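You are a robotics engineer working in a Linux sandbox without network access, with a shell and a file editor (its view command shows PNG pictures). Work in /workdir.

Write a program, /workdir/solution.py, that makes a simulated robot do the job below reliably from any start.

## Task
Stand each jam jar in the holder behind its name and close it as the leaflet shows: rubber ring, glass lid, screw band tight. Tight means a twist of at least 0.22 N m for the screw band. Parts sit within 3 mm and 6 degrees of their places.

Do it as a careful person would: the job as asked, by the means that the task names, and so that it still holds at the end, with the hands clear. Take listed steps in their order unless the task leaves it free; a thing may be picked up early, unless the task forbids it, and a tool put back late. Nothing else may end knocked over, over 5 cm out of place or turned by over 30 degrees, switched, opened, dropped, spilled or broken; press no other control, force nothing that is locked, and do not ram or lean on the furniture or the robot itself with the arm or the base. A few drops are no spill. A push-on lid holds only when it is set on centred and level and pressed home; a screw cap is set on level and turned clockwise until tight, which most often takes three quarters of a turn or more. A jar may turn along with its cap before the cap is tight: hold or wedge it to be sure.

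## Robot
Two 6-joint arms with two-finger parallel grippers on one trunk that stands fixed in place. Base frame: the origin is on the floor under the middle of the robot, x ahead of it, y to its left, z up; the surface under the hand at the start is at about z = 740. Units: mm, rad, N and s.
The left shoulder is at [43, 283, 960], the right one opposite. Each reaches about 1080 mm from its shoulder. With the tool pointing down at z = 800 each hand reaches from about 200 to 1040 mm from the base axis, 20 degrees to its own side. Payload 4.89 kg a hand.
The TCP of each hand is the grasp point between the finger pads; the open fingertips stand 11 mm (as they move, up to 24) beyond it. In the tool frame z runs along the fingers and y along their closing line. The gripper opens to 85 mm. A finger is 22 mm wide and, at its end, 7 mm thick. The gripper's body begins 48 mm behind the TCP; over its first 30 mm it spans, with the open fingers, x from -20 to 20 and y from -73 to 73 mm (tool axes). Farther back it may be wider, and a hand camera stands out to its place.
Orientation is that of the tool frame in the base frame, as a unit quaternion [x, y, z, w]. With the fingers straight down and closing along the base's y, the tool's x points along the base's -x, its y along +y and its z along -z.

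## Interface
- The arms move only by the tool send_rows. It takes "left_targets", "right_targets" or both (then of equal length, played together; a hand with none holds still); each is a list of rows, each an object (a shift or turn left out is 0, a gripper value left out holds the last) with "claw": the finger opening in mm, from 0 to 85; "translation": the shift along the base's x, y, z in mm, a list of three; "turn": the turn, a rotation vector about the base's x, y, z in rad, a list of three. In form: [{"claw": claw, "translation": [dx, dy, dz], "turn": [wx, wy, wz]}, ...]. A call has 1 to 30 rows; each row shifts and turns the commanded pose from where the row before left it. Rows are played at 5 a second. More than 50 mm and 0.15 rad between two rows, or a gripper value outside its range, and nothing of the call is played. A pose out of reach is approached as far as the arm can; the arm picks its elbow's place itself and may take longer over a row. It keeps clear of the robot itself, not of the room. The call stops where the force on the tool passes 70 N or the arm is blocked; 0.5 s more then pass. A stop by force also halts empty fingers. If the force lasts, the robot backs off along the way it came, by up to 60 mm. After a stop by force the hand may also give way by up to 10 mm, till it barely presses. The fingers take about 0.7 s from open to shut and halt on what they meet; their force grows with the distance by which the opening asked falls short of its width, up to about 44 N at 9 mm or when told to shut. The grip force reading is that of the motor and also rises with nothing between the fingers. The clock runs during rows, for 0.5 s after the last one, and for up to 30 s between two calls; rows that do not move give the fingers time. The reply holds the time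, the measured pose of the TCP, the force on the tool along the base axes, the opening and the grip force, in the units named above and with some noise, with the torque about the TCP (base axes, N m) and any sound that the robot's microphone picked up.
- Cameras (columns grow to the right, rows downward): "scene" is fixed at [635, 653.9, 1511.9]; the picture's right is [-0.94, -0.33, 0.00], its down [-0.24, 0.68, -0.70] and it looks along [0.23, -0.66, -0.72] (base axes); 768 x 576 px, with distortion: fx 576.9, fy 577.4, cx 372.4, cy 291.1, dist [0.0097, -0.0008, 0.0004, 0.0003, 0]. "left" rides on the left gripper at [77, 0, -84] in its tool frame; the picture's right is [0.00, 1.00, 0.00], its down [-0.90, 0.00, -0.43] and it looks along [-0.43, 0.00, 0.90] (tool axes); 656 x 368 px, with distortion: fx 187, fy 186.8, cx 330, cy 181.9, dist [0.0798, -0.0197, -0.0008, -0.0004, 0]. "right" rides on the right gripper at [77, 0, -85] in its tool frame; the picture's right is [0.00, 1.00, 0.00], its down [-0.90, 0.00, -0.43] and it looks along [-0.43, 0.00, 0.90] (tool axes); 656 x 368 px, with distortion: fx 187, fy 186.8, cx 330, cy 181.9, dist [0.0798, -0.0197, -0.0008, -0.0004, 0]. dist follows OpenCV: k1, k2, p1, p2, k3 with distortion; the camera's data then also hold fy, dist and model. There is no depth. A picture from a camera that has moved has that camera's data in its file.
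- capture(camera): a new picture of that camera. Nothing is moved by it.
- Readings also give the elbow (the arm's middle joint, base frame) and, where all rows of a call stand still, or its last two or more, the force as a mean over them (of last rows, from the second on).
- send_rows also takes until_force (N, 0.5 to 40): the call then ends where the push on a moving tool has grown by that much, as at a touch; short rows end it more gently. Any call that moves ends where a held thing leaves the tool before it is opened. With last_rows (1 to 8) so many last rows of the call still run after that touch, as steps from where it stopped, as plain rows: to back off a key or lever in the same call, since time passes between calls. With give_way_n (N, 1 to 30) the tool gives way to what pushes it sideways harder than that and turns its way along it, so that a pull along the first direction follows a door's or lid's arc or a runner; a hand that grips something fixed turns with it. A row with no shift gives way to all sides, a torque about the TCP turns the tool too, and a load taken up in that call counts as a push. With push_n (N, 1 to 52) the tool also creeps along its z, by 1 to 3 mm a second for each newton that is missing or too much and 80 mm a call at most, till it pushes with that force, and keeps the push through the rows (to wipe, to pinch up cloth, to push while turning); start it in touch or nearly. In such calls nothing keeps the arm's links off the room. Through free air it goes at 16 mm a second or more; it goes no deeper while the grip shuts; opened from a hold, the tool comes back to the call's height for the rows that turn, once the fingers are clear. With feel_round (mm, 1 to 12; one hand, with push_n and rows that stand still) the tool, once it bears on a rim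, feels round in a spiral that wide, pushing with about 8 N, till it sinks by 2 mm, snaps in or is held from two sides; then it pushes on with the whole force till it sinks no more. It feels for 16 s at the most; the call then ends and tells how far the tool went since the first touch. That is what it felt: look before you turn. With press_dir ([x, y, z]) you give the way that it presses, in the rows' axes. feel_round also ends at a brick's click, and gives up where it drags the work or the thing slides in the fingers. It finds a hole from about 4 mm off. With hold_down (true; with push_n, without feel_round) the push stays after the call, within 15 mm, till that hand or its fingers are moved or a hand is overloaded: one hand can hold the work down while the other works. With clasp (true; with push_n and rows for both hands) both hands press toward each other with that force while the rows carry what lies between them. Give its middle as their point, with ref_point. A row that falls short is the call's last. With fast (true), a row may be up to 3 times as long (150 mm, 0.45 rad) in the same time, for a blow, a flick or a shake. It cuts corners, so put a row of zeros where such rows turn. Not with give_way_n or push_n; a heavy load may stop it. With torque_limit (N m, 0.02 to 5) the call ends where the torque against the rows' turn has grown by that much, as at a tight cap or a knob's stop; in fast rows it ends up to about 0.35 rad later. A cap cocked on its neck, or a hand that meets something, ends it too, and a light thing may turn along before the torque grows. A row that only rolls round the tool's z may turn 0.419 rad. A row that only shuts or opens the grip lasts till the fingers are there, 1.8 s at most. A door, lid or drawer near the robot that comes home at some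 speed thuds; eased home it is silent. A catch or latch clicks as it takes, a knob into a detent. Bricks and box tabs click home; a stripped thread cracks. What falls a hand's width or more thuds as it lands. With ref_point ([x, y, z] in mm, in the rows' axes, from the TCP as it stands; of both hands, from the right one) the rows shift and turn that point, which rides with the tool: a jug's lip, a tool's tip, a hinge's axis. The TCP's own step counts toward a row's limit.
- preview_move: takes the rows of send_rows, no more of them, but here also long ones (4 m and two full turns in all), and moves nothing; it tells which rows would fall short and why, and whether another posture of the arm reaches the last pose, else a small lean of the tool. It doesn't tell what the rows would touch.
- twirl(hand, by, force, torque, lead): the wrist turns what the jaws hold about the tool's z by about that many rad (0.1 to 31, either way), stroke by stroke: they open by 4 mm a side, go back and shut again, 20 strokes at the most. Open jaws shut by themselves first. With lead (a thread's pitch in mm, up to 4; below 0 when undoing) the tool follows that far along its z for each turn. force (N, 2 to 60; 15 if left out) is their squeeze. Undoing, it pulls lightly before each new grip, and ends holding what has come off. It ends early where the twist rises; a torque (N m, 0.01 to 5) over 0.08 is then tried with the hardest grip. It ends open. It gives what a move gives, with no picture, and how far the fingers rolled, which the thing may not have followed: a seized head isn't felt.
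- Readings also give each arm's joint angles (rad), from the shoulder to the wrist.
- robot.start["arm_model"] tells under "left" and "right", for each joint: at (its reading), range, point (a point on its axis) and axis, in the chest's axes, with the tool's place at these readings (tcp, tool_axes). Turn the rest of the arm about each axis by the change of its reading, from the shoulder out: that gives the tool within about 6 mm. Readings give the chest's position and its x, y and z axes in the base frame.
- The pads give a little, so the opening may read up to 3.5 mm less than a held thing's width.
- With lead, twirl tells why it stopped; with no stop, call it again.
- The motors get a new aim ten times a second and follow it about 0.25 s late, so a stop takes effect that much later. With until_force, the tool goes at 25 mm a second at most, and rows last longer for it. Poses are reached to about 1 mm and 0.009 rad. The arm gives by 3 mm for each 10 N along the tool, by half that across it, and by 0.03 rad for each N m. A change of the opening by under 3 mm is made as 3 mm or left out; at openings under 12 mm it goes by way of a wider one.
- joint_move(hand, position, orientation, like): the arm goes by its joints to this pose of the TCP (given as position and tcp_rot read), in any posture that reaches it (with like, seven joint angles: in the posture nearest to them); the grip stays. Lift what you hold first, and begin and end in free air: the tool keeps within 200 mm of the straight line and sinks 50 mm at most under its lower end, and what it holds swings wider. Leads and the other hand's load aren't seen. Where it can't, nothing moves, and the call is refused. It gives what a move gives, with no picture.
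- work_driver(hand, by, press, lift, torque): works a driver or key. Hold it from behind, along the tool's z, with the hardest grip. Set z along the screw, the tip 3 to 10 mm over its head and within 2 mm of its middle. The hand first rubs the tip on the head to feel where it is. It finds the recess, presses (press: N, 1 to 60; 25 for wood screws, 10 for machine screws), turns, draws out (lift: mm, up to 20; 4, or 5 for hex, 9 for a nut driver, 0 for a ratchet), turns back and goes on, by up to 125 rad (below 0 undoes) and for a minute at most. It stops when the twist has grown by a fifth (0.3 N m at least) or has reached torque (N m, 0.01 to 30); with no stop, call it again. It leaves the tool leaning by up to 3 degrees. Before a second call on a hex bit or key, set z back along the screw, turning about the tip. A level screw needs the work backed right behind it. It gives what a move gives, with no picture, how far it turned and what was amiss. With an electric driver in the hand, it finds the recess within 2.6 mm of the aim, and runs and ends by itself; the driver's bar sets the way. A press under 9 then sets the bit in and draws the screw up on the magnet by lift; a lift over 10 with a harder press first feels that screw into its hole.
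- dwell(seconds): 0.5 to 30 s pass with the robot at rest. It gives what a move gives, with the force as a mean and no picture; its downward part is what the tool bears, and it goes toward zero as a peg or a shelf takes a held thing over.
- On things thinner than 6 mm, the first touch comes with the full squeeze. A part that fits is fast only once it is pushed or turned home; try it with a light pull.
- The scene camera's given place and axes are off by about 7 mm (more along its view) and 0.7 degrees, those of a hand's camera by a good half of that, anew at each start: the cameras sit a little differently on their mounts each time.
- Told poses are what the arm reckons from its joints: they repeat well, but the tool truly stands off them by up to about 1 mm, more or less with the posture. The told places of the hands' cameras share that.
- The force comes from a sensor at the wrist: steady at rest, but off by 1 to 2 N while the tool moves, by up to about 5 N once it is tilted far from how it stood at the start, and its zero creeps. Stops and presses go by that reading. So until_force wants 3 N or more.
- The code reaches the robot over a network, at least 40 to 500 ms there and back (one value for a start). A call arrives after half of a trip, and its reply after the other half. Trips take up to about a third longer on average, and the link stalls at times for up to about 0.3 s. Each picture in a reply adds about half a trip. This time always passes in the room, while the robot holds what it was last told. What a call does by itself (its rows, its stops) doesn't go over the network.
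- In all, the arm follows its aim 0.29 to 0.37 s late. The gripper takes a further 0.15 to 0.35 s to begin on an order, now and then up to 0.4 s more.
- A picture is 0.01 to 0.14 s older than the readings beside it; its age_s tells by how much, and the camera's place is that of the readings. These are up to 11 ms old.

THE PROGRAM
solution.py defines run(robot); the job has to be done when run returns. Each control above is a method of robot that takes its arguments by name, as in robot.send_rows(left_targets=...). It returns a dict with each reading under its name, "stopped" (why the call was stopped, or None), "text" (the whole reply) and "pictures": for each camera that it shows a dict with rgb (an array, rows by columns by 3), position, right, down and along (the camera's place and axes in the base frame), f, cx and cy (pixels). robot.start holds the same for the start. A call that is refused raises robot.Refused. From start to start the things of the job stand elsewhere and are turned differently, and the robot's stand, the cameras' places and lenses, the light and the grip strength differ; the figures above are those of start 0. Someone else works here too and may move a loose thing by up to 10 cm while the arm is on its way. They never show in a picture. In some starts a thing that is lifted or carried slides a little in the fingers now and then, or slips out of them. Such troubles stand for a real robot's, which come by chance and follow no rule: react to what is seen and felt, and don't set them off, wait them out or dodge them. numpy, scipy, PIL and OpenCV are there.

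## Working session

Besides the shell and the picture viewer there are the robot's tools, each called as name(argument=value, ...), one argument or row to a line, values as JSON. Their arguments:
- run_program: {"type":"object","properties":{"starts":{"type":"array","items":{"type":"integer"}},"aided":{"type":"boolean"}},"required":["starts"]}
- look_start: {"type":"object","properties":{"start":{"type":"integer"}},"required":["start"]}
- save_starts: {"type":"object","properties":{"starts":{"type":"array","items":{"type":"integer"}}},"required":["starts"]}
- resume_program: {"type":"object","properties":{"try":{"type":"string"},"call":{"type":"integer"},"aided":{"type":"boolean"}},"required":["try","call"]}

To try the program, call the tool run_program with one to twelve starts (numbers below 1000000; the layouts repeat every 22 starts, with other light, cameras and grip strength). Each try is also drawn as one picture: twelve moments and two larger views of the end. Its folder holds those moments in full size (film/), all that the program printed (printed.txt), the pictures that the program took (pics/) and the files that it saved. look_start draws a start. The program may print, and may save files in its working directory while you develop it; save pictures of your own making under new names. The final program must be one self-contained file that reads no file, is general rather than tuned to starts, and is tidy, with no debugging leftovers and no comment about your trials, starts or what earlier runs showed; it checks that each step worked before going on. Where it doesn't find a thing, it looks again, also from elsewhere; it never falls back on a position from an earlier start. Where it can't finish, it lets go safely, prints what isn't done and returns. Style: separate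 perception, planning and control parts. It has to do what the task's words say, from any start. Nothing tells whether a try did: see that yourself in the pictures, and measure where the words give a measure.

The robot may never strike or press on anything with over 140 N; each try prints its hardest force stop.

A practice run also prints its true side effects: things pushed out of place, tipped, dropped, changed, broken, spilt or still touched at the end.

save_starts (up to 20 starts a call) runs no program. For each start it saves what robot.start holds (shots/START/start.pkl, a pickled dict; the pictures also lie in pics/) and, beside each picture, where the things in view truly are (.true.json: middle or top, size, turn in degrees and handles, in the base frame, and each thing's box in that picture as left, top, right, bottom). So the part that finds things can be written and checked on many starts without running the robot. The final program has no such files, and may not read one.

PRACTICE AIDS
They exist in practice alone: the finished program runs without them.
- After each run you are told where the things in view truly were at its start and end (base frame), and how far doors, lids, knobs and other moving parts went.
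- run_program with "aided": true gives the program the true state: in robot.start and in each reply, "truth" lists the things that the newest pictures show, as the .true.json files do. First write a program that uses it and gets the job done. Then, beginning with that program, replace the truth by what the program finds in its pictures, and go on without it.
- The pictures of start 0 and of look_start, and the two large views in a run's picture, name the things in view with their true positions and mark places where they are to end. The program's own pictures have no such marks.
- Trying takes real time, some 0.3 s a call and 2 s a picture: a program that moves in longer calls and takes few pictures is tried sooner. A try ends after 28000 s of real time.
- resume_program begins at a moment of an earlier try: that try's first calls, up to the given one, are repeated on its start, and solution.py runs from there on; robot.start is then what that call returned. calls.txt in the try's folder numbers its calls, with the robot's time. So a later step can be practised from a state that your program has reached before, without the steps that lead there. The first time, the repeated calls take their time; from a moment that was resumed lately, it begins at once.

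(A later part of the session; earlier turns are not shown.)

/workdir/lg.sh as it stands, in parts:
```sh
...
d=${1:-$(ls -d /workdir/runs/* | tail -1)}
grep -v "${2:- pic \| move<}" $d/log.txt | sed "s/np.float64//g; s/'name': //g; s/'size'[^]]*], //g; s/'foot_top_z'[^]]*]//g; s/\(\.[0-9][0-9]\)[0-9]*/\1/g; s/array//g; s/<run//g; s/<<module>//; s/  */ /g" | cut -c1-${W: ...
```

run_program(
  starts=[0,1,2,5,8,13,14,17],
  aided=true,
)

```text
start 0: the program ran to its end; ended at 1224 s after 545 calls; force stops 0; side effects: none; picture: runs/033_start0/film.png
truly, at the start (base frame, mm): marble jar holder middle [877.0, -1.0, 755.0], turned -86.0 degrees; strawberry jam jar middle [947.0, 236.0, 783.0], turned -86.0 degrees; apricot jam jar middle [950.0, 137.0, 783.0], turned -19.0 degrees; plum jam jar middle [936.0, 396.0, 783.0], turned -86.0 degrees; gooseberry jam jar middle [942.0, 316.0, 783.0], turned -86.0 degrees; rubber ring middle [854.0, 390.0, 762.0], turned -86.0 degrees; rubber ring middle [860.0, 310.0, 762.0], turned -86.0 degrees; rubber ring middle [866.0, 231.0, 762.0], turned -86.0 degrees; rubber ring middle [871.0, 151.0, 762.0], turned -86.0 degrees; glass lid middle [849.0, -148.0, 753.0], turned -93.0 degrees; glass lid middle [845.0, -228.0, 753.0], turned -93.0 degrees; glass lid middle [841.0, -308.0, 753.0], turned -93.0 degrees; glass lid middle [838.0, -388.0, 753.0], turned -93.0 degrees; screw band middle [930.0, -152.0, 762.0], turned 177.0 degrees; screw band middle [927.0, -232.0, 762.0], turned 177.0 degrees; screw band middle [923.0, -312.0, 762.0], turned 177.0 degrees
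truly, at the end (base frame, mm): marble jar holder middle [692.0, -5.0, 755.0], turned -86.0 degrees; strawberry jam jar middle [739.0, 40.0, 783.0], turned -85.0 degrees; apricot jam jar middle [745.0, -43.0, 783.0], turned 95.0 degrees; plum jam jar middle [660.0, 33.0, 783.0], turned -86.0 degrees; gooseberry jam jar middle [665.0, -48.0, 783.0], turned -85.0 degrees; rubber ring middle [660.0, 33.0, 814.0], turned -72.0 degrees; rubber ring middle [739.0, 39.0, 814.0], turned -39.0 degrees; rubber ring middle [745.0, -43.0, 814.0], turned 53.0 degrees; rubber ring middle [666.0, -48.0, 814.0], turned -73.0 degrees; glass lid middle [849.0, -148.0, 753.0], turned -93.0 degrees; glass lid middle [845.0, -228.0, 753.0], turned -93.0 degrees; glass lid middle [841.0, -308.0, 753.0], turned -93.0 degrees; glass lid middle [838.0, -388.0, 753.0], turned -93.0 degrees; screw band middle [930.0, -152.0, 762.0], turned 177.0 degrees; screw band middle [927.0, -232.0, 762.0], turned 177.0 degrees; screw band middle [923.0, -312.0, 762.0], turned 177.0 degrees
Setback: a rubber ring slipped out of the fingers.
Setback: a rubber ring slipped out of the fingers.
Setback: a rubber ring slipped out of the fingers.
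Setback: the pocket for gooseberry now holds jar.
Setback: no rubber ring was found.
Setback: the fingers did not close on a rubber ring.
Setback: the left hand did not arrive (stopped in row 4 (left hand): the held thing left the tool; the commanded pose is now the measured one).
Setback: no rubber ring was found.

start 1: the program ran to its end; ended at 913 s after 463 calls; force stops 0; side effects: none; picture: runs/033_start1/film.png
truly, at the start (base frame, mm): marble jar holder middle [906.0, 11.0, 755.0], turned -89.0 degrees; strawberry jam jar middle [935.0, 239.0, 783.0], turned -86.0 degrees; apricot jam jar middle [942.0, 159.0, 783.0], turned -86.0 degrees; plum jam jar middle [923.0, 398.0, 783.0], turned -86.0 degrees; gooseberry jam jar middle [929.0, 318.0, 783.0], turned -86.0 degrees; rubber ring middle [841.0, 392.0, 762.0], turned -86.0 degrees; rubber ring middle [848.0, 312.0, 762.0], turned -86.0 degrees; rubber ring middle [854.0, 232.0, 762.0], turned -86.0 degrees; rubber ring middle [860.0, 153.0, 762.0], turned -86.0 degrees; glass lid middle [795.0, -175.0, 753.0], turned -74.0 degrees; glass lid middle [816.0, -252.0, 753.0], turned -74.0 degrees; glass lid middle [838.0, -329.0, 753.0], turned -74.0 degrees; glass lid middle [860.0, -406.0, 753.0], turned -74.0 degrees; screw band middle [874.0, -153.0, 762.0], turned -164.0 degrees; screw band middle [895.0, -230.0, 762.0], turned -164.0 degrees; screw band middle [917.0, -307.0, 762.0], turned -164.0 degrees
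truly, at the end (base frame, mm): marble jar holder middle [699.0, -3.0, 755.0], turned -90.0 degrees; strawberry jam jar middle [749.0, 39.0, 783.0], turned -89.0 degrees; apricot jam jar middle [749.0, -43.0, 783.0], turned -90.0 degrees; plum jam jar middle [669.0, 38.0, 783.0], turned -88.0 degrees; gooseberry jam jar middle [669.0, -45.0, 783.0], turned -89.0 degrees; rubber ring middle [749.0, -43.0, 814.0], turned -81.0 degrees; rubber ring middle [669.0, 38.0, 814.0], turned -88.0 degrees; rubber ring middle [669.0, -45.0, 814.0], turned 14.0 degrees; rubber ring middle [749.0, 39.0, 814.0], turned -12.0 degrees; glass lid middle [795.0, -175.0, 753.0], turned -74.0 degrees; glass lid middle [816.0, -252.0, 753.0], turned -74.0 degrees; glass lid middle [838.0, -329.0, 753.0], turned -74.0 degrees; glass lid middle [860.0, -406.0, 753.0], turned -74.0 degrees; screw band middle [874.0, -153.0, 762.0], turned -164.0 degrees; screw band middle [895.0, -230.0, 762.0], turned -164.0 degrees; screw band middle [917.0, -307.0, 762.0], turned -164.0 degrees
Setback: a rubber ring slipped out of the fingers.
Setback: the pocket for gooseberry now holds jar.
Setback: a rubber ring slipped out of the fingers.
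Setback: a rubber ring slipped out of the fingers.
Setback: no rubber ring was found.
Setback: a rubber ring cannot be taken where it was seen.

start 2: the program ran to its end; ended at 941 s after 513 calls; force stops 0; side effects: none; picture: runs/033_start2/film.png
truly, at the start (base frame, mm): marble jar holder middle [924.0, 56.0, 755.0], turned -83.0 degrees; strawberry jam jar middle [937.0, 293.0, 783.0], turned -86.0 degrees; apricot jam jar middle [943.0, 214.0, 783.0], turned -86.0 degrees; plum jam jar middle [925.0, 453.0, 783.0], turned -86.0 degrees; gooseberry jam jar middle [931.0, 373.0, 783.0], turned -86.0 degrees; rubber ring middle [843.0, 447.0, 762.0], turned -86.0 degrees; rubber ring middle [849.0, 367.0, 762.0], turned -86.0 degrees; rubber ring middle [855.0, 287.0, 762.0], turned -86.0 degrees; rubber ring middle [861.0, 208.0, 762.0], turned -86.0 degrees; glass lid middle [822.0, -95.0, 753.0], turned -91.0 degrees; glass lid middle [820.0, -175.0, 753.0], turned -91.0 degrees; glass lid middle [819.0, -255.0, 753.0], turned -91.0 degrees; glass lid middle [818.0, -335.0, 753.0], turned -91.0 degrees; screw band middle [904.0, -96.0, 762.0], turned 179.0 degrees; screw band middle [902.0, -176.0, 762.0], turned 179.0 degrees; screw band middle [901.0, -256.0, 762.0], turned 179.0 degrees
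truly, at the end (base frame, mm): marble jar holder middle [697.0, 28.0, 755.0], turned -83.0 degrees; strawberry jam jar middle [742.0, 74.0, 783.0], turned -84.0 degrees; apricot jam jar middle [751.0, -7.0, 783.0], turned -85.0 degrees; plum jam jar middle [662.0, 65.0, 783.0], turned -82.0 degrees; gooseberry jam jar middle [672.0, -17.0, 783.0], turned -82.0 degrees; rubber ring middle [663.0, 66.0, 814.0], turned 78.0 degrees; rubber ring middle [751.0, -7.0, 814.0], turned 154.0 degrees; rubber ring middle [743.0, 74.0, 814.0], turned -89.0 degrees; rubber ring middle [672.0, -17.0, 814.0], turned -76.0 degrees; glass lid middle [822.0, -95.0, 753.0], turned -91.0 degrees; glass lid middle [820.0, -175.0, 753.0], turned -91.0 degrees; glass lid middle [819.0, -255.0, 753.0], turned -91.0 degrees; glass lid middle [818.0, -335.0, 753.0], turned -91.0 degrees; screw band middle [904.0, -96.0, 762.0], turned 179.0 degrees; screw band middle [902.0, -176.0, 762.0], turned 179.0 degrees; screw band middle [901.0, -256.0, 762.0], turned 179.0 degrees
Setback: a rubber ring slipped out of the fingers.
Setback: a rubber ring slipped out of the fingers.
Setback: a rubber ring slipped out of the fingers.
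Setback: the pocket for gooseberry now holds jar.
Setback: no rubber ring was found.

start 5: the program ran to its end; ended at 1623 s after 758 calls; force stops 0; side effects: none; picture: runs/033_start5/film.png
truly, at the start (base frame, mm): marble jar holder middle [933.0, -1.0, 755.0], turned -92.0 degrees; strawberry jam jar middle [907.0, 232.0, 783.0], turned -107.0 degrees; apricot jam jar middle [877.0, 140.0, 783.0], turned -110.0 degrees; plum jam jar middle [954.0, 385.0, 783.0], turned -107.0 degrees; gooseberry jam jar middle [931.0, 309.0, 783.0], turned -107.0 degrees; rubber ring middle [876.0, 409.0, 762.0], turned -107.0 degrees; rubber ring middle [852.0, 333.0, 762.0], turned -107.0 degrees; rubber ring middle [829.0, 256.0, 762.0], turned -107.0 degrees; rubber ring middle [805.0, 180.0, 762.0], turned -107.0 degrees; glass lid middle [833.0, -151.0, 753.0], turned -95.0 degrees; glass lid middle [826.0, -230.0, 753.0], turned -95.0 degrees; glass lid middle [818.0, -310.0, 753.0], turned -95.0 degrees; glass lid middle [811.0, -390.0, 753.0], turned -95.0 degrees; screw band middle [915.0, -158.0, 762.0], turned 175.0 degrees; screw band middle [907.0, -238.0, 762.0], turned 175.0 degrees; screw band middle [900.0, -318.0, 762.0], turned 175.0 degrees
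truly, at the end (base frame, mm): marble jar holder middle [694.0, -3.0, 755.0], turned -92.0 degrees; strawberry jam jar middle [746.0, 36.0, 783.0], turned -93.0 degrees; apricot jam jar middle [742.0, -47.0, 783.0], turned -93.0 degrees; plum jam jar middle [666.0, 39.0, 783.0], turned -94.0 degrees; gooseberry jam jar middle [662.0, -42.0, 783.0], turned -92.0 degrees; rubber ring middle [666.0, 39.0, 814.0], turned -78.0 degrees; rubber ring middle [723.0, -72.0, 789.0], turned -54.0 degrees; rubber ring middle [747.0, 37.0, 814.0], turned -12.0 degrees; rubber ring middle [742.0, -47.0, 814.0], turned 112.0 degrees; glass lid middle [833.0, -151.0, 753.0], turned -95.0 degrees; glass lid middle [826.0, -230.0, 753.0], turned -95.0 degrees; glass lid middle [818.0, -310.0, 753.0], turned -95.0 degrees; glass lid middle [811.0, -390.0, 753.0], turned -95.0 degrees; screw band middle [915.0, -158.0, 762.0], turned 175.0 degrees; screw band middle [907.0, -238.0, 762.0], turned 175.0 degrees; screw band middle [900.0, -318.0, 762.0], turned 175.0 degrees
Setback: a rubber ring slipped out of the fingers.
Setback: the pocket for gooseberry now holds jar.
Setback: the pocket for gooseberry now holds jar.
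Setback: a leaning rubber ring has to be laid flat first.
Setback: a rubber ring slipped out of the fingers.
Setback: no rubber ring was found.
Setback: no rubber ring was found.
Setback: no rubber ring was found.
Setback: no rubber ring was found.

start 8: the program ran to its end; ended at 1346 s after 626 calls; force stops 0; side effects: none; picture: runs/033_start8/film.png
truly, at the start (base frame, mm): marble jar holder middle [918.0, 62.0, 755.0], turned -100.0 degrees; strawberry jam jar middle [953.0, 311.0, 783.0], turned 175.0 degrees; apricot jam jar middle [939.0, 215.0, 783.0], turned -90.0 degrees; plum jam jar middle [936.0, 447.0, 783.0], turned -125.0 degrees; gooseberry jam jar middle [939.0, 375.0, 783.0], turned -90.0 degrees; rubber ring middle [857.0, 455.0, 762.0], turned -90.0 degrees; rubber ring middle [857.0, 375.0, 762.0], turned -90.0 degrees; rubber ring middle [857.0, 295.0, 762.0], turned -90.0 degrees; rubber ring middle [857.0, 215.0, 762.0], turned -90.0 degrees; glass lid middle [846.0, -97.0, 753.0], turned -86.0 degrees; glass lid middle [851.0, -176.0, 753.0], turned -86.0 degrees; glass lid middle [857.0, -256.0, 753.0], turned -86.0 degrees; glass lid middle [862.0, -336.0, 753.0], turned -86.0 degrees; screw band middle [928.0, -91.0, 762.0], turned -176.0 degrees; screw band middle [933.0, -171.0, 762.0], turned -176.0 degrees; screw band middle [938.0, -251.0, 762.0], turned -176.0 degrees
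truly, at the end (base frame, mm): marble jar holder middle [693.0, 29.0, 755.0], turned -98.0 degrees; strawberry jam jar middle [748.0, 62.0, 783.0], turned -100.0 degrees; apricot jam jar middle [737.0, -19.0, 783.0], turned -98.0 degrees; plum jam jar middle [670.0, 73.0, 783.0], turned -99.0 degrees; gooseberry jam jar middle [659.0, -8.0, 783.0], turned 82.0 degrees; rubber ring middle [658.0, -8.0, 814.0], turned -110.0 degrees; rubber ring middle [670.0, 73.0, 814.0], turned 162.0 degrees; rubber ring middle [748.0, 62.0, 814.0], turned -30.0 degrees; rubber ring middle [737.0, -20.0, 814.0], turned -118.0 degrees; glass lid middle [845.0, -98.0, 753.0], turned -86.0 degrees; glass lid middle [851.0, -178.0, 753.0], turned -86.0 degrees; glass lid middle [857.0, -258.0, 753.0], turned -86.0 degrees; glass lid middle [863.0, -337.0, 753.0], turned -86.0 degrees; screw band middle [927.0, -92.0, 762.0], turned -176.0 degrees; screw band middle [933.0, -172.0, 762.0], turned -176.0 degrees; screw band middle [938.0, -252.0, 762.0], turned -176.0 degrees
Setback: a rubber ring slipped out of the fingers.
Setback: the pocket for gooseberry now holds jar.
Setback: a rubber ring slipped out of the fingers.
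Setback: a rubber ring slipped out of the fingers.
Setback: no rubber ring was found.
Setback: the left hand did not arrive (stopped in row 5 (left hand): the held thing left the tool; the commanded pose is now the measured one).
Setback: the left hand did not arrive (stopped in row 3 (left hand): the held thing left the tool; the commanded pose is now the measured one).
Setback: the fingers did not close on a rubber ring.
Setback: no rubber ring was found.

start 13: the program ran to its end; ended at 1262 s after 582 calls; force stops 0; side effects: none; picture: runs/033_start13/film.png
truly, at the start (base frame, mm): marble jar holder middle [909.0, -4.0, 755.0], turned -74.0 degrees; strawberry jam jar middle [930.0, 242.0, 783.0], turned -94.0 degrees; apricot jam jar middle [925.0, 163.0, 783.0], turned -94.0 degrees; plum jam jar middle [955.0, 391.0, 783.0], turned 70.0 degrees; gooseberry jam jar middle [935.0, 322.0, 783.0], turned -94.0 degrees; rubber ring middle [858.0, 407.0, 762.0], turned -94.0 degrees; rubber ring middle [853.0, 327.0, 762.0], turned -94.0 degrees; rubber ring middle [848.0, 248.0, 762.0], turned -94.0 degrees; rubber ring middle [843.0, 168.0, 762.0], turned -94.0 degrees; glass lid middle [857.0, -165.0, 753.0], turned -90.0 degrees; glass lid middle [857.0, -245.0, 753.0], turned -90.0 degrees; glass lid middle [857.0, -325.0, 753.0], turned -90.0 degrees; glass lid middle [857.0, -405.0, 753.0], turned -90.0 degrees; screw band middle [939.0, -165.0, 762.0], turned 180.0 degrees; screw band middle [939.0, -245.0, 762.0], turned 180.0 degrees; screw band middle [939.0, -325.0, 762.0], turned 180.0 degrees
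truly, at the end (base frame, mm): marble jar holder middle [690.0, -3.0, 755.0], turned -74.0 degrees; strawberry jam jar middle [727.0, 50.0, 783.0], turned -74.0 degrees; apricot jam jar middle [749.0, -29.0, 783.0], turned 106.0 degrees; plum jam jar middle [649.0, 28.0, 783.0], turned 106.0 degrees; gooseberry jam jar middle [673.0, -51.0, 783.0], turned -73.0 degrees; rubber ring middle [749.0, -29.0, 814.0], turned -72.0 degrees; rubber ring middle [684.0, -26.0, 790.0], turned -33.0 degrees; rubber ring middle [727.0, 51.0, 814.0], turned 111.0 degrees; rubber ring middle [649.0, 29.0, 814.0], turned -57.0 degrees; glass lid middle [857.0, -165.0, 753.0], turned -90.0 degrees; glass lid middle [857.0, -245.0, 753.0], turned -90.0 degrees; glass lid middle [857.0, -325.0, 753.0], turned -90.0 degrees; glass lid middle [857.0, -405.0, 753.0], turned -90.0 degrees; screw band middle [939.0, -165.0, 762.0], turned 180.0 degrees; screw band middle [939.0, -245.0, 762.0], turned 180.0 degrees; screw band middle [939.0, -325.0, 762.0], turned 180.0 degrees
Setback: a jar slipped out of the fingers.
Setback: a rubber ring slipped out of the fingers.
Setback: a rubber ring slipped out of the fingers.
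Setback: the pocket for gooseberry now holds jar.
Setback: the pocket for gooseberry now holds jar.
Setback: the fingers did not get down to the jar's rim.
Setback: no rubber ring was found.
Setback: no rubber ring was found.

start 14: the program ran to its end; ended at 1058 s after 532 calls; force stops 0; side effects: none; picture: runs/033_start14/film.png
truly, at the start (base frame, mm): marble jar holder middle [930.0, 7.0, 755.0], turned -93.0 degrees; strawberry jam jar middle [904.0, 223.0, 783.0], turned -5.0 degrees; apricot jam jar middle [917.0, 143.0, 783.0], turned 157.0 degrees; plum jam jar middle [893.0, 418.0, 783.0], turned -122.0 degrees; gooseberry jam jar middle [912.0, 322.0, 783.0], turned -84.0 degrees; rubber ring middle [822.0, 392.0, 762.0], turned -84.0 degrees; rubber ring middle [830.0, 313.0, 762.0], turned -84.0 degrees; rubber ring middle [839.0, 233.0, 762.0], turned -84.0 degrees; rubber ring middle [848.0, 154.0, 762.0], turned -84.0 degrees; glass lid middle [821.0, -178.0, 753.0], turned -80.0 degrees; glass lid middle [834.0, -257.0, 753.0], turned -80.0 degrees; glass lid middle [848.0, -335.0, 753.0], turned -80.0 degrees; glass lid middle [861.0, -414.0, 753.0], turned -80.0 degrees; screw band middle [902.0, -164.0, 762.0], turned -170.0 degrees; screw band middle [915.0, -243.0, 762.0], turned -170.0 degrees; screw band middle [929.0, -322.0, 762.0], turned -170.0 degrees
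truly, at the end (base frame, mm): marble jar holder middle [697.0, -6.0, 755.0], turned -92.0 degrees; strawberry jam jar middle [749.0, 34.0, 783.0], turned 87.0 degrees; apricot jam jar middle [746.0, -49.0, 783.0], turned -91.0 degrees; plum jam jar middle [669.0, 36.0, 783.0], turned -91.0 degrees; gooseberry jam jar middle [665.0, -46.0, 783.0], turned -92.0 degrees; rubber ring middle [669.0, 36.0, 814.0], turned -49.0 degrees; rubber ring middle [749.0, 33.0, 814.0], turned -77.0 degrees; rubber ring middle [814.0, 126.0, 751.0], turned -163.0 degrees; rubber ring middle [1102.0, -213.0, 742.0], turned -117.0 degrees; glass lid middle [821.0, -178.0, 753.0], turned -80.0 degrees; glass lid middle [834.0, -257.0, 753.0], turned -80.0 degrees; glass lid middle [848.0, -335.0, 753.0], turned -80.0 degrees; glass lid middle [861.0, -414.0, 753.0], turned -80.0 degrees; screw band middle [902.0, -164.0, 762.0], turned -170.0 degrees; screw band middle [915.0, -243.0, 762.0], turned -170.0 degrees; screw band middle [929.0, -322.0, 762.0], turned -170.0 degrees
Setback: the fingers found no light grip.
Setback: a rubber ring slipped out of the fingers.
Setback: a rubber ring slipped out of the fingers.
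Setback: the pocket for gooseberry now holds jar.
Setback: the left hand did not arrive (stopped in row 5 (left hand): the held thing left the tool; the commanded pose is now the measured one).
Setback: no rubber ring was found.
Setback: the fingers did not close on a rubber ring.
Setback: the left hand did not arrive (stopped in row 6 (left hand): the held thing left the tool; the commanded pose is now the measured one).
Setback: the fingers did not close on a rubber ring.
Setback: the fingers met something beside a rubber ring.

start 17: the program ran to its end; ended at 1313 s after 701 calls; force stops 1, the hardest at 70 N; side effects: none; picture: runs/033_start17/film.png
truly, at the start (base frame, mm): marble jar holder middle [911.0, -56.0, 755.0], turned -89.0 degrees; strawberry jam jar middle [924.0, 176.0, 783.0], turned -86.0 degrees; apricot jam jar middle [942.0, 116.0, 783.0], turned -82.0 degrees; plum jam jar middle [913.0, 368.0, 783.0], turned 11.0 degrees; gooseberry jam jar middle [918.0, 274.0, 783.0], turned -82.0 degrees; rubber ring middle [826.0, 341.0, 762.0], turned -82.0 degrees; rubber ring middle [837.0, 262.0, 762.0], turned -82.0 degrees; rubber ring middle [849.0, 183.0, 762.0], turned -82.0 degrees; rubber ring middle [860.0, 104.0, 762.0], turned -82.0 degrees; glass lid middle [853.0, -203.0, 753.0], turned -88.0 degrees; glass lid middle [855.0, -283.0, 753.0], turned -88.0 degrees; glass lid middle [858.0, -363.0, 753.0], turned -88.0 degrees; glass lid middle [861.0, -443.0, 753.0], turned -88.0 degrees; screw band middle [935.0, -201.0, 762.0], turned -178.0 degrees; screw band middle [937.0, -281.0, 762.0], turned -178.0 degrees; screw band middle [940.0, -360.0, 762.0], turned -178.0 degrees
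truly, at the end (base frame, mm): marble jar holder middle [704.0, -32.0, 755.0], turned -88.0 degrees; strawberry jam jar middle [753.0, 11.0, 783.0], turned 91.0 degrees; apricot jam jar middle [756.0, -72.0, 783.0], turned -89.0 degrees; plum jam jar middle [673.0, 9.0, 783.0], turned 92.0 degrees; gooseberry jam jar middle [675.0, -74.0, 783.0], turned -88.0 degrees; rubber ring middle [673.0, 9.0, 814.0], turned 137.0 degrees; rubber ring middle [790.0, 52.0, 759.0], turned -23.0 degrees; rubber ring middle [753.0, 11.0, 814.0], turned -163.0 degrees; rubber ring middle [756.0, -71.0, 814.0], turned -101.0 degrees; glass lid middle [853.0, -203.0, 753.0], turned -88.0 degrees; glass lid middle [855.0, -283.0, 753.0], turned -88.0 degrees; glass lid middle [858.0, -363.0, 753.0], turned -88.0 degrees; glass lid middle [861.0, -443.0, 753.0], turned -88.0 degrees; screw band middle [935.0, -201.0, 762.0], turned -178.0 degrees; screw band middle [937.0, -281.0, 762.0], turned -178.0 degrees; screw band middle [940.0, -360.0, 762.0], turned -178.0 degrees
Setback: a rubber ring slipped out of the fingers.
Setback: a rubber ring slipped out of the fingers.
Setback: a rubber ring slipped out of the fingers.
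Setback: a rubber ring slipped out of the fingers.
Setback: the fingers met something beside a rubber ring.
Setback: the fingers met something beside a rubber ring.
Setback: the fingers met something beside a rubber ring.
Setback: the left hand did not arrive (it fell short).
Setback: the fingers met something beside a rubber ring.
Setback: the left hand did not arrive (it fell short).
Setback: the left hand did not arrive (it fell short).
Setback: the fingers did not close on a rubber ring.
Setback: the fingers met something beside a rubber ring.
Setback: a leaning rubber ring has to be laid flat first.
```

```bash
cd /workdir; for s in 5 13 14 17; do echo == $s; grep -n "@@\|!!\|measure_closely rub\|measure_closely None" runs/033_start$s/log.txt | sed "s/np.float64//g; s/\(\.[0-9]\)[0-9]*/\1/g; s/  */ /g; s/= measure_closely rubber/mc/; s/!! Setback: /!/; s/ rubbe$//; s/(stopped in row.*held thing/(held/; s/; the comm.*//" | cut -c1-150; done
```

```text
== 5
197: mc ring [875.6 409.1 760. ] sh 0.9 yaw 0 slope 0 | true-est [ 0.3 -0.1 0. ] tilt 0 yaw -107.0
228:@@ drop at [808.5 184.8 845.6]
234:!a rubber ring slipped out of the fingers.
253: mc ring [852.2 332.7 760. ] sh 0.9 yaw 0 slope 0 | true-est [-0.2 0.2 0. ] tilt 0 yaw -107.0
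298:@@ drop at [694.7 -44.9 845.0]
311:!the pocket for gooseberry now holds jar.
318: mc ring [828.7 255.9 760. ] sh 0.9 yaw 0 slope 0 | true-est [0.2 0.0 0. ] tilt 0 yaw -107.0
354:@@ drop at [681.8 -44.3 845.9]
366:!the pocket for gooseberry now holds jar.
373: mc ring [805.4 179.6 761.3] sh 0.7 yaw 44 slope 8 | true-est [-0.4 0.3 -1.3] tilt 0 yaw -107.0
379:!a leaning rubber ring has to be laid flat first.
396: mc ring [804.6 177.8 760. ] sh 0.9 yaw 0 slope 0 | true-est [0.3 0.1 0. ] tilt 0 yaw -106.0
409:@@ drop at [770.7 60.5 845.9]
415:!a rubber ring slipped out of the fingers.
435: mc ring [674.6 171.5 740. ] sh 0.9 yaw 0 slope 0 | true-est [0.3 0.4 0. ] tilt 0 yaw -75.0
546:!no rubber ring was found.
630:!no rubber ring was found.
636: mc ring [793.0 122.3 740. ] sh 0.8 yaw 0 slope 0 | true-est [-0.0 0.7 0. ] tilt 0 yaw 132.0
760:!no rubber ring was found.
843:!no rubber ring was found.
855: mc ring [821.1 -75.1 740. ] sh 0.8 yaw 0 slope 0 | true-est [-38.1 -7.8 17. ] tilt 65 yaw -169.0
926:@@ end [1, 2, 2, 2] [([666.0, 39.0, 814.0], 0), ([723.0, -72.0, 789.0], 115), ([747.0, 37.0, 814.0], 180), ([742.0, -47.0, 814.0], 0)]
== 13
168:!a jar slipped out of the fingers.
213: mc ring [858.5 407.0 760. ] sh 0.9 yaw 0 slope 0 | true-est [-0.5 -0.0 0. ] tilt 0 yaw -94.0
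230:@@ drop at [762.4 31.1 846.5]
236:!a rubber ring slipped out of the fingers.
250: mc ring [843.1 167.4 760. ] sh 0.9 yaw 0 slope 0 | true-est [-0.1 0.5 0. ] tilt 0 yaw -94.0
260:@@ drop at [774.6 27.1 846.1]
266:!a rubber ring slipped out of the fingers.
279: mc ring [848.3 247.2 760. ] sh 0.9 yaw 0 slope 0 | true-est [-0.3 0.7 0. ] tilt 0 yaw -94.0
299:@@ drop at [707.8 -40.8 847.1]
317:!the pocket for gooseberry now holds jar.
324: mc ring [853.4 327.0 760. ] sh 0.9 yaw 0 slope 0 | true-est [-0.4 -0.0 0. ] tilt 0 yaw -94.0
342:@@ drop at [681.4 -48.1 847.3]
356:!the pocket for gooseberry now holds jar.
362: mc ring [804.0 41.8 740. ] sh 0.9 yaw 0 slope 0 | true-est [-45.0 -8.8 46. ] tilt 53 yaw -88.0
382:!the fingers did not get down to the jar's rim.
403: mc ring [804.5 41.6 740. ] sh 0.9 yaw 0 slope 0 | true-est [-0.5 0.4 0. ] tilt 180 yaw -73.0
511:!no rubber ring was found.
517: mc ring [778.7 90.2 740. ] sh 0.7 yaw 0 slope 0 | true-est [0.2 0.7 0. ] tilt 0 yaw -77.0
631:!no rubber ring was found.
640: mc ring [693.0 0.1 770. ] sh 0.6 yaw 0 slope 0 | true-est [-0.0 -0.1 0. ] tilt 0 yaw 19.0
730:@@ end [1, 2, 2, 2] [([749.0, -29.0, 814.0], 0), ([684.0, -26.0, 790.0], 76), ([727.0, 51.0, 814.0], 0), ([649.0, 29.0, 814.0], 180)]
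== 14
195: mc ring [821.3 393.4 760. ] sh 0.9 yaw 0 slope 0 | true-est [ 0.6 -1.4 0. ] tilt 0 yaw -84.0
259:!the fingers found no light grip.
268: mc ring [847.3 154.7 760. ] sh 0.9 yaw 0 slope 0 | true-est [ 0.6 -0.7 0. ] tilt 0 yaw -84.0
286:@@ drop at [788.8 40.8 846.1]
292:!a rubber ring slipped out of the fingers.
305: mc ring [838.7 234.3 760. ] sh 0.9 yaw 0 slope 0 | true-est [ 0.2 -1.3 0. ] tilt 0 yaw -84.0
315:@@ drop at [757.1 -6.0 846.0]
321:!a rubber ring slipped out of the fingers.
341: mc ring [829.9 313.9 760. ] sh 1.0 yaw 0 slope 0 | true-est [ 0.0 -0.9 0. ] tilt 0 yaw -84.0
363:@@ drop at [709.6 -46.1 845.9]
377:!the pocket for gooseberry now holds jar.
384: mc ring [932.2 379.0 752. ] sh 1.0 yaw 0 slope 0 | true-est [ 0.7 -1.0 0. ] tilt 0 yaw -52.0
393:!the left hand did not arrive (held left the tool
404: mc ring [939.5 371.1 752. ] sh 0.9 yaw 0 slope 0 | true-est [ 0.4 -1.1 0. ] tilt 0 yaw -54.0
521:!no rubber ring was found.
527: mc ring [838.4 12.5 740. ] sh 0.8 yaw 0 slope 0 | true-est [-0.4 -1.5 2. ] tilt 174 yaw -41.0
533:!the fingers did not close on a rubber ring.
541: mc ring [839.5 14. 740. ] sh 0.8 yaw 0 slope 0 | true-est [-0.5 -2. 0. ] tilt 180 yaw -42.0
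552:!the left hand did not arrive (held left the tool
572: mc ring [813.2 128.6 750.7] sh 0.9 yaw -36 slope 27 | true-est [-0.2 -0.6 -0.7] tilt 29 yaw -163.0
578:!the fingers did not close on a rubber ring.
592: mc ring [813.8 127.4 751.3] sh 0.8 yaw 43 slope 21 | true-est [ 0.1 -1.4 -2.3] tilt 28 yaw -163.0
597:!the fingers met something beside a rubber ring.
611: mc ring [712.8 -0.3 770. ] sh 0.6 yaw 0 slope 0 | true-est [ 0.1 -0.6 0. ] tilt 0 yaw -90.0
660:@@ end [1, 2, 1, 2] [([669.0, 36.0, 814.0], 0), ([749.0, 33.0, 814.0], 0), ([814.0, 126.0, 751.0], 28), ([1102.0, -213.0, 742.0], 0)]
== 17
198: mc ring [860.4 104.0 760. ] sh 0.9 yaw 0 slope 0 | true-est [-0.4 -0.0 0. ] tilt 0 yaw -82.0
232:@@ drop at [780.2 -27.5 846.7]
238:!a rubber ring slipped out of the fingers.
251: mc ring [848.5 183.1 760. ] sh 0.9 yaw 0 slope 0 | true-est [ 0.4 -0.1 0. ] tilt 0 yaw -82.0
275:@@ drop at [794.4 38.4 847.1]
281:!a rubber ring slipped out of the fingers.
299: mc ring [836.5 262.5 760. ] sh 0.9 yaw 0 slope 0 | true-est [ 0.4 -0.5 0. ] tilt 0 yaw -82.0
315:@@ drop at [779.4 31.7 846.4]
321:!a rubber ring slipped out of the fingers.
337: mc ring [825.1 341.8 760. ] sh 0.9 yaw 0 slope 0 | true-est [ 0.8 -0.8 0. ] tilt 0 yaw -82.0
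363:@@ drop at [762.6 -10.2 846.4]
369:!a rubber ring slipped out of the fingers.
384: mc ring [832.0 64.4 746.9 ] sh 0.7 yaw 64 slope 22 | true-est [-1.0 -0.4 1.1 ] tilt 157 yaw -57.0
389:!the fingers met something beside a rubber ring.
403: mc ring [831.3 64.6 749.1] sh 0.9 yaw 40 slope 19 | true-est [-0.3 -0.6 -1.1] tilt 157 yaw -57.0
411:!the fingers met something beside a rubber ring.
419: mc ring [831.7 70.6 750.4] sh 0.9 yaw 31 slope 11 | true-est [-0.7 -0.6 -1.4] tilt 154 yaw -54.0
424:!the fingers met something beside a rubber ring.
472:!the left hand did not arrive (it fell short).
485: mc ring [787.1 -29.9 770. ] sh 0.7 yaw 0 slope 0 | true-est [-0.1 -0.0 2. ] tilt 175 yaw 113.0
531: mc ring [832.9 70.6 747.5] sh 0.8 yaw 34 slope 19 | true-est [-1.9 -0.6 1.4] tilt 154 yaw -54.0
536:!the fingers met something beside a rubber ring.
610:!the left hand did not arrive (it fell short).
617: mc ring [835.2 -23.9 740. ] sh 0.9 yaw 0 slope 0 | true-est [-0.2 -1.0 0. ] tilt 180 yaw -103.0
722:!the left hand did not arrive (it fell short).
737: mc ring [831.5 71.0 750.5] sh 0.9 yaw 45 slope 20 | true-est [-0.5 -0.0 -1.5] tilt 154 yaw -54.0
743:!the fingers did not close on a rubber ring.
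758: mc ring [818.7 69.9 750.0] sh 0.9 yaw 49 slope 18 | true-est [-0.7 -0.9 -2.0] tilt 156 yaw -48.0
763:!the fingers met something beside a rubber ring.
777: mc ring [818.5 69.2 749.4] sh 0.7 yaw 39 slope 14 | true-est [-0.5 -0.2 -1.4] tilt 156 yaw -48.0
785:!a leaning rubber ring has to be laid flat first.
805: mc ring [675.2 142.6 740. ] sh 0.9 yaw 0 slope 0 | true-est [-0.2 -0.6 0. ] tilt 180 yaw -165.0
887:@@ end [1, 2, 2, 2] [([673.0, 9.0, 814.0], 180), ([790.0, 52.0, 759.0], 115), ([753.0, 11.0, 814.0], 180), ([756.0, -71.0, 814.0], 180)]
```

```bash
cd /workdir; ls; wc -l src/*; cat build.sh; cat sh.sh
```

```text
build.sh
cam0.py
cases.pkl
chk.py
devhook.py
dv.py
e1.py
ed.py
exp1.py
exp10.py
exp2.py
exp3.py
exp4.py
exp5.py
exp6.py
exp7.py
exp8.py
exp9.py
jarcases.pkl
jarclose.pkl
ld.py
lg.sh
lib0.py
m.py
mounts.pkl
mounts2.pkl
pics
rp.py
runs
sh.sh
shots
solution.py
src
src_027
src_031
start0
t1.py
t10.py
t11.py
t12.py
t2.py
t20.py
t21.py
t22.py
t23.py
t24.py
t25.py
t26.py
t27.py
t28.py
t29.py
t3.py
t30.py
t31.py
t32.py
t33.py
t34.py
t35.py
t36.py
t37.py
t38.py
t39.py
t4.py
t40.py
t41.py
t42.py
t43.py
t44.py
t45.py
t46.py
t5.py
t6.py
t7.py
t8.py
t9.py
tm.py
trk.py
v
   51 src/00_head.py
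  255 src/10_camera.py
  112 src/20_holder.py
  169 src/30_parts.py
  162 src/40_held.py
  177 src/50_plan.py
  179 src/60_arm.py
  478 src/70_job.py
 1583 total
#!/bin/bash
# build.sh [extra files]: concatenates src and extras into solution.py
cd /workdir; cat src/*.py "$@" > solution.py; python3 -c "import ast;ast.parse(open('solution.py').read())"
python3 /workdir/chk.py
#!/bin/bash
# sh.sh dir from to
sed -n "$2,$3p" runs/$1/log.txt | grep -v "${4:-NOTHING}" | sed "s/np.float64//g; s/\(\.[0-9][0-9]\)[0-9]*/\1/g; s/  */ /g; s/; the commanded pose.*//" | cut -c1-${W:-210}
```

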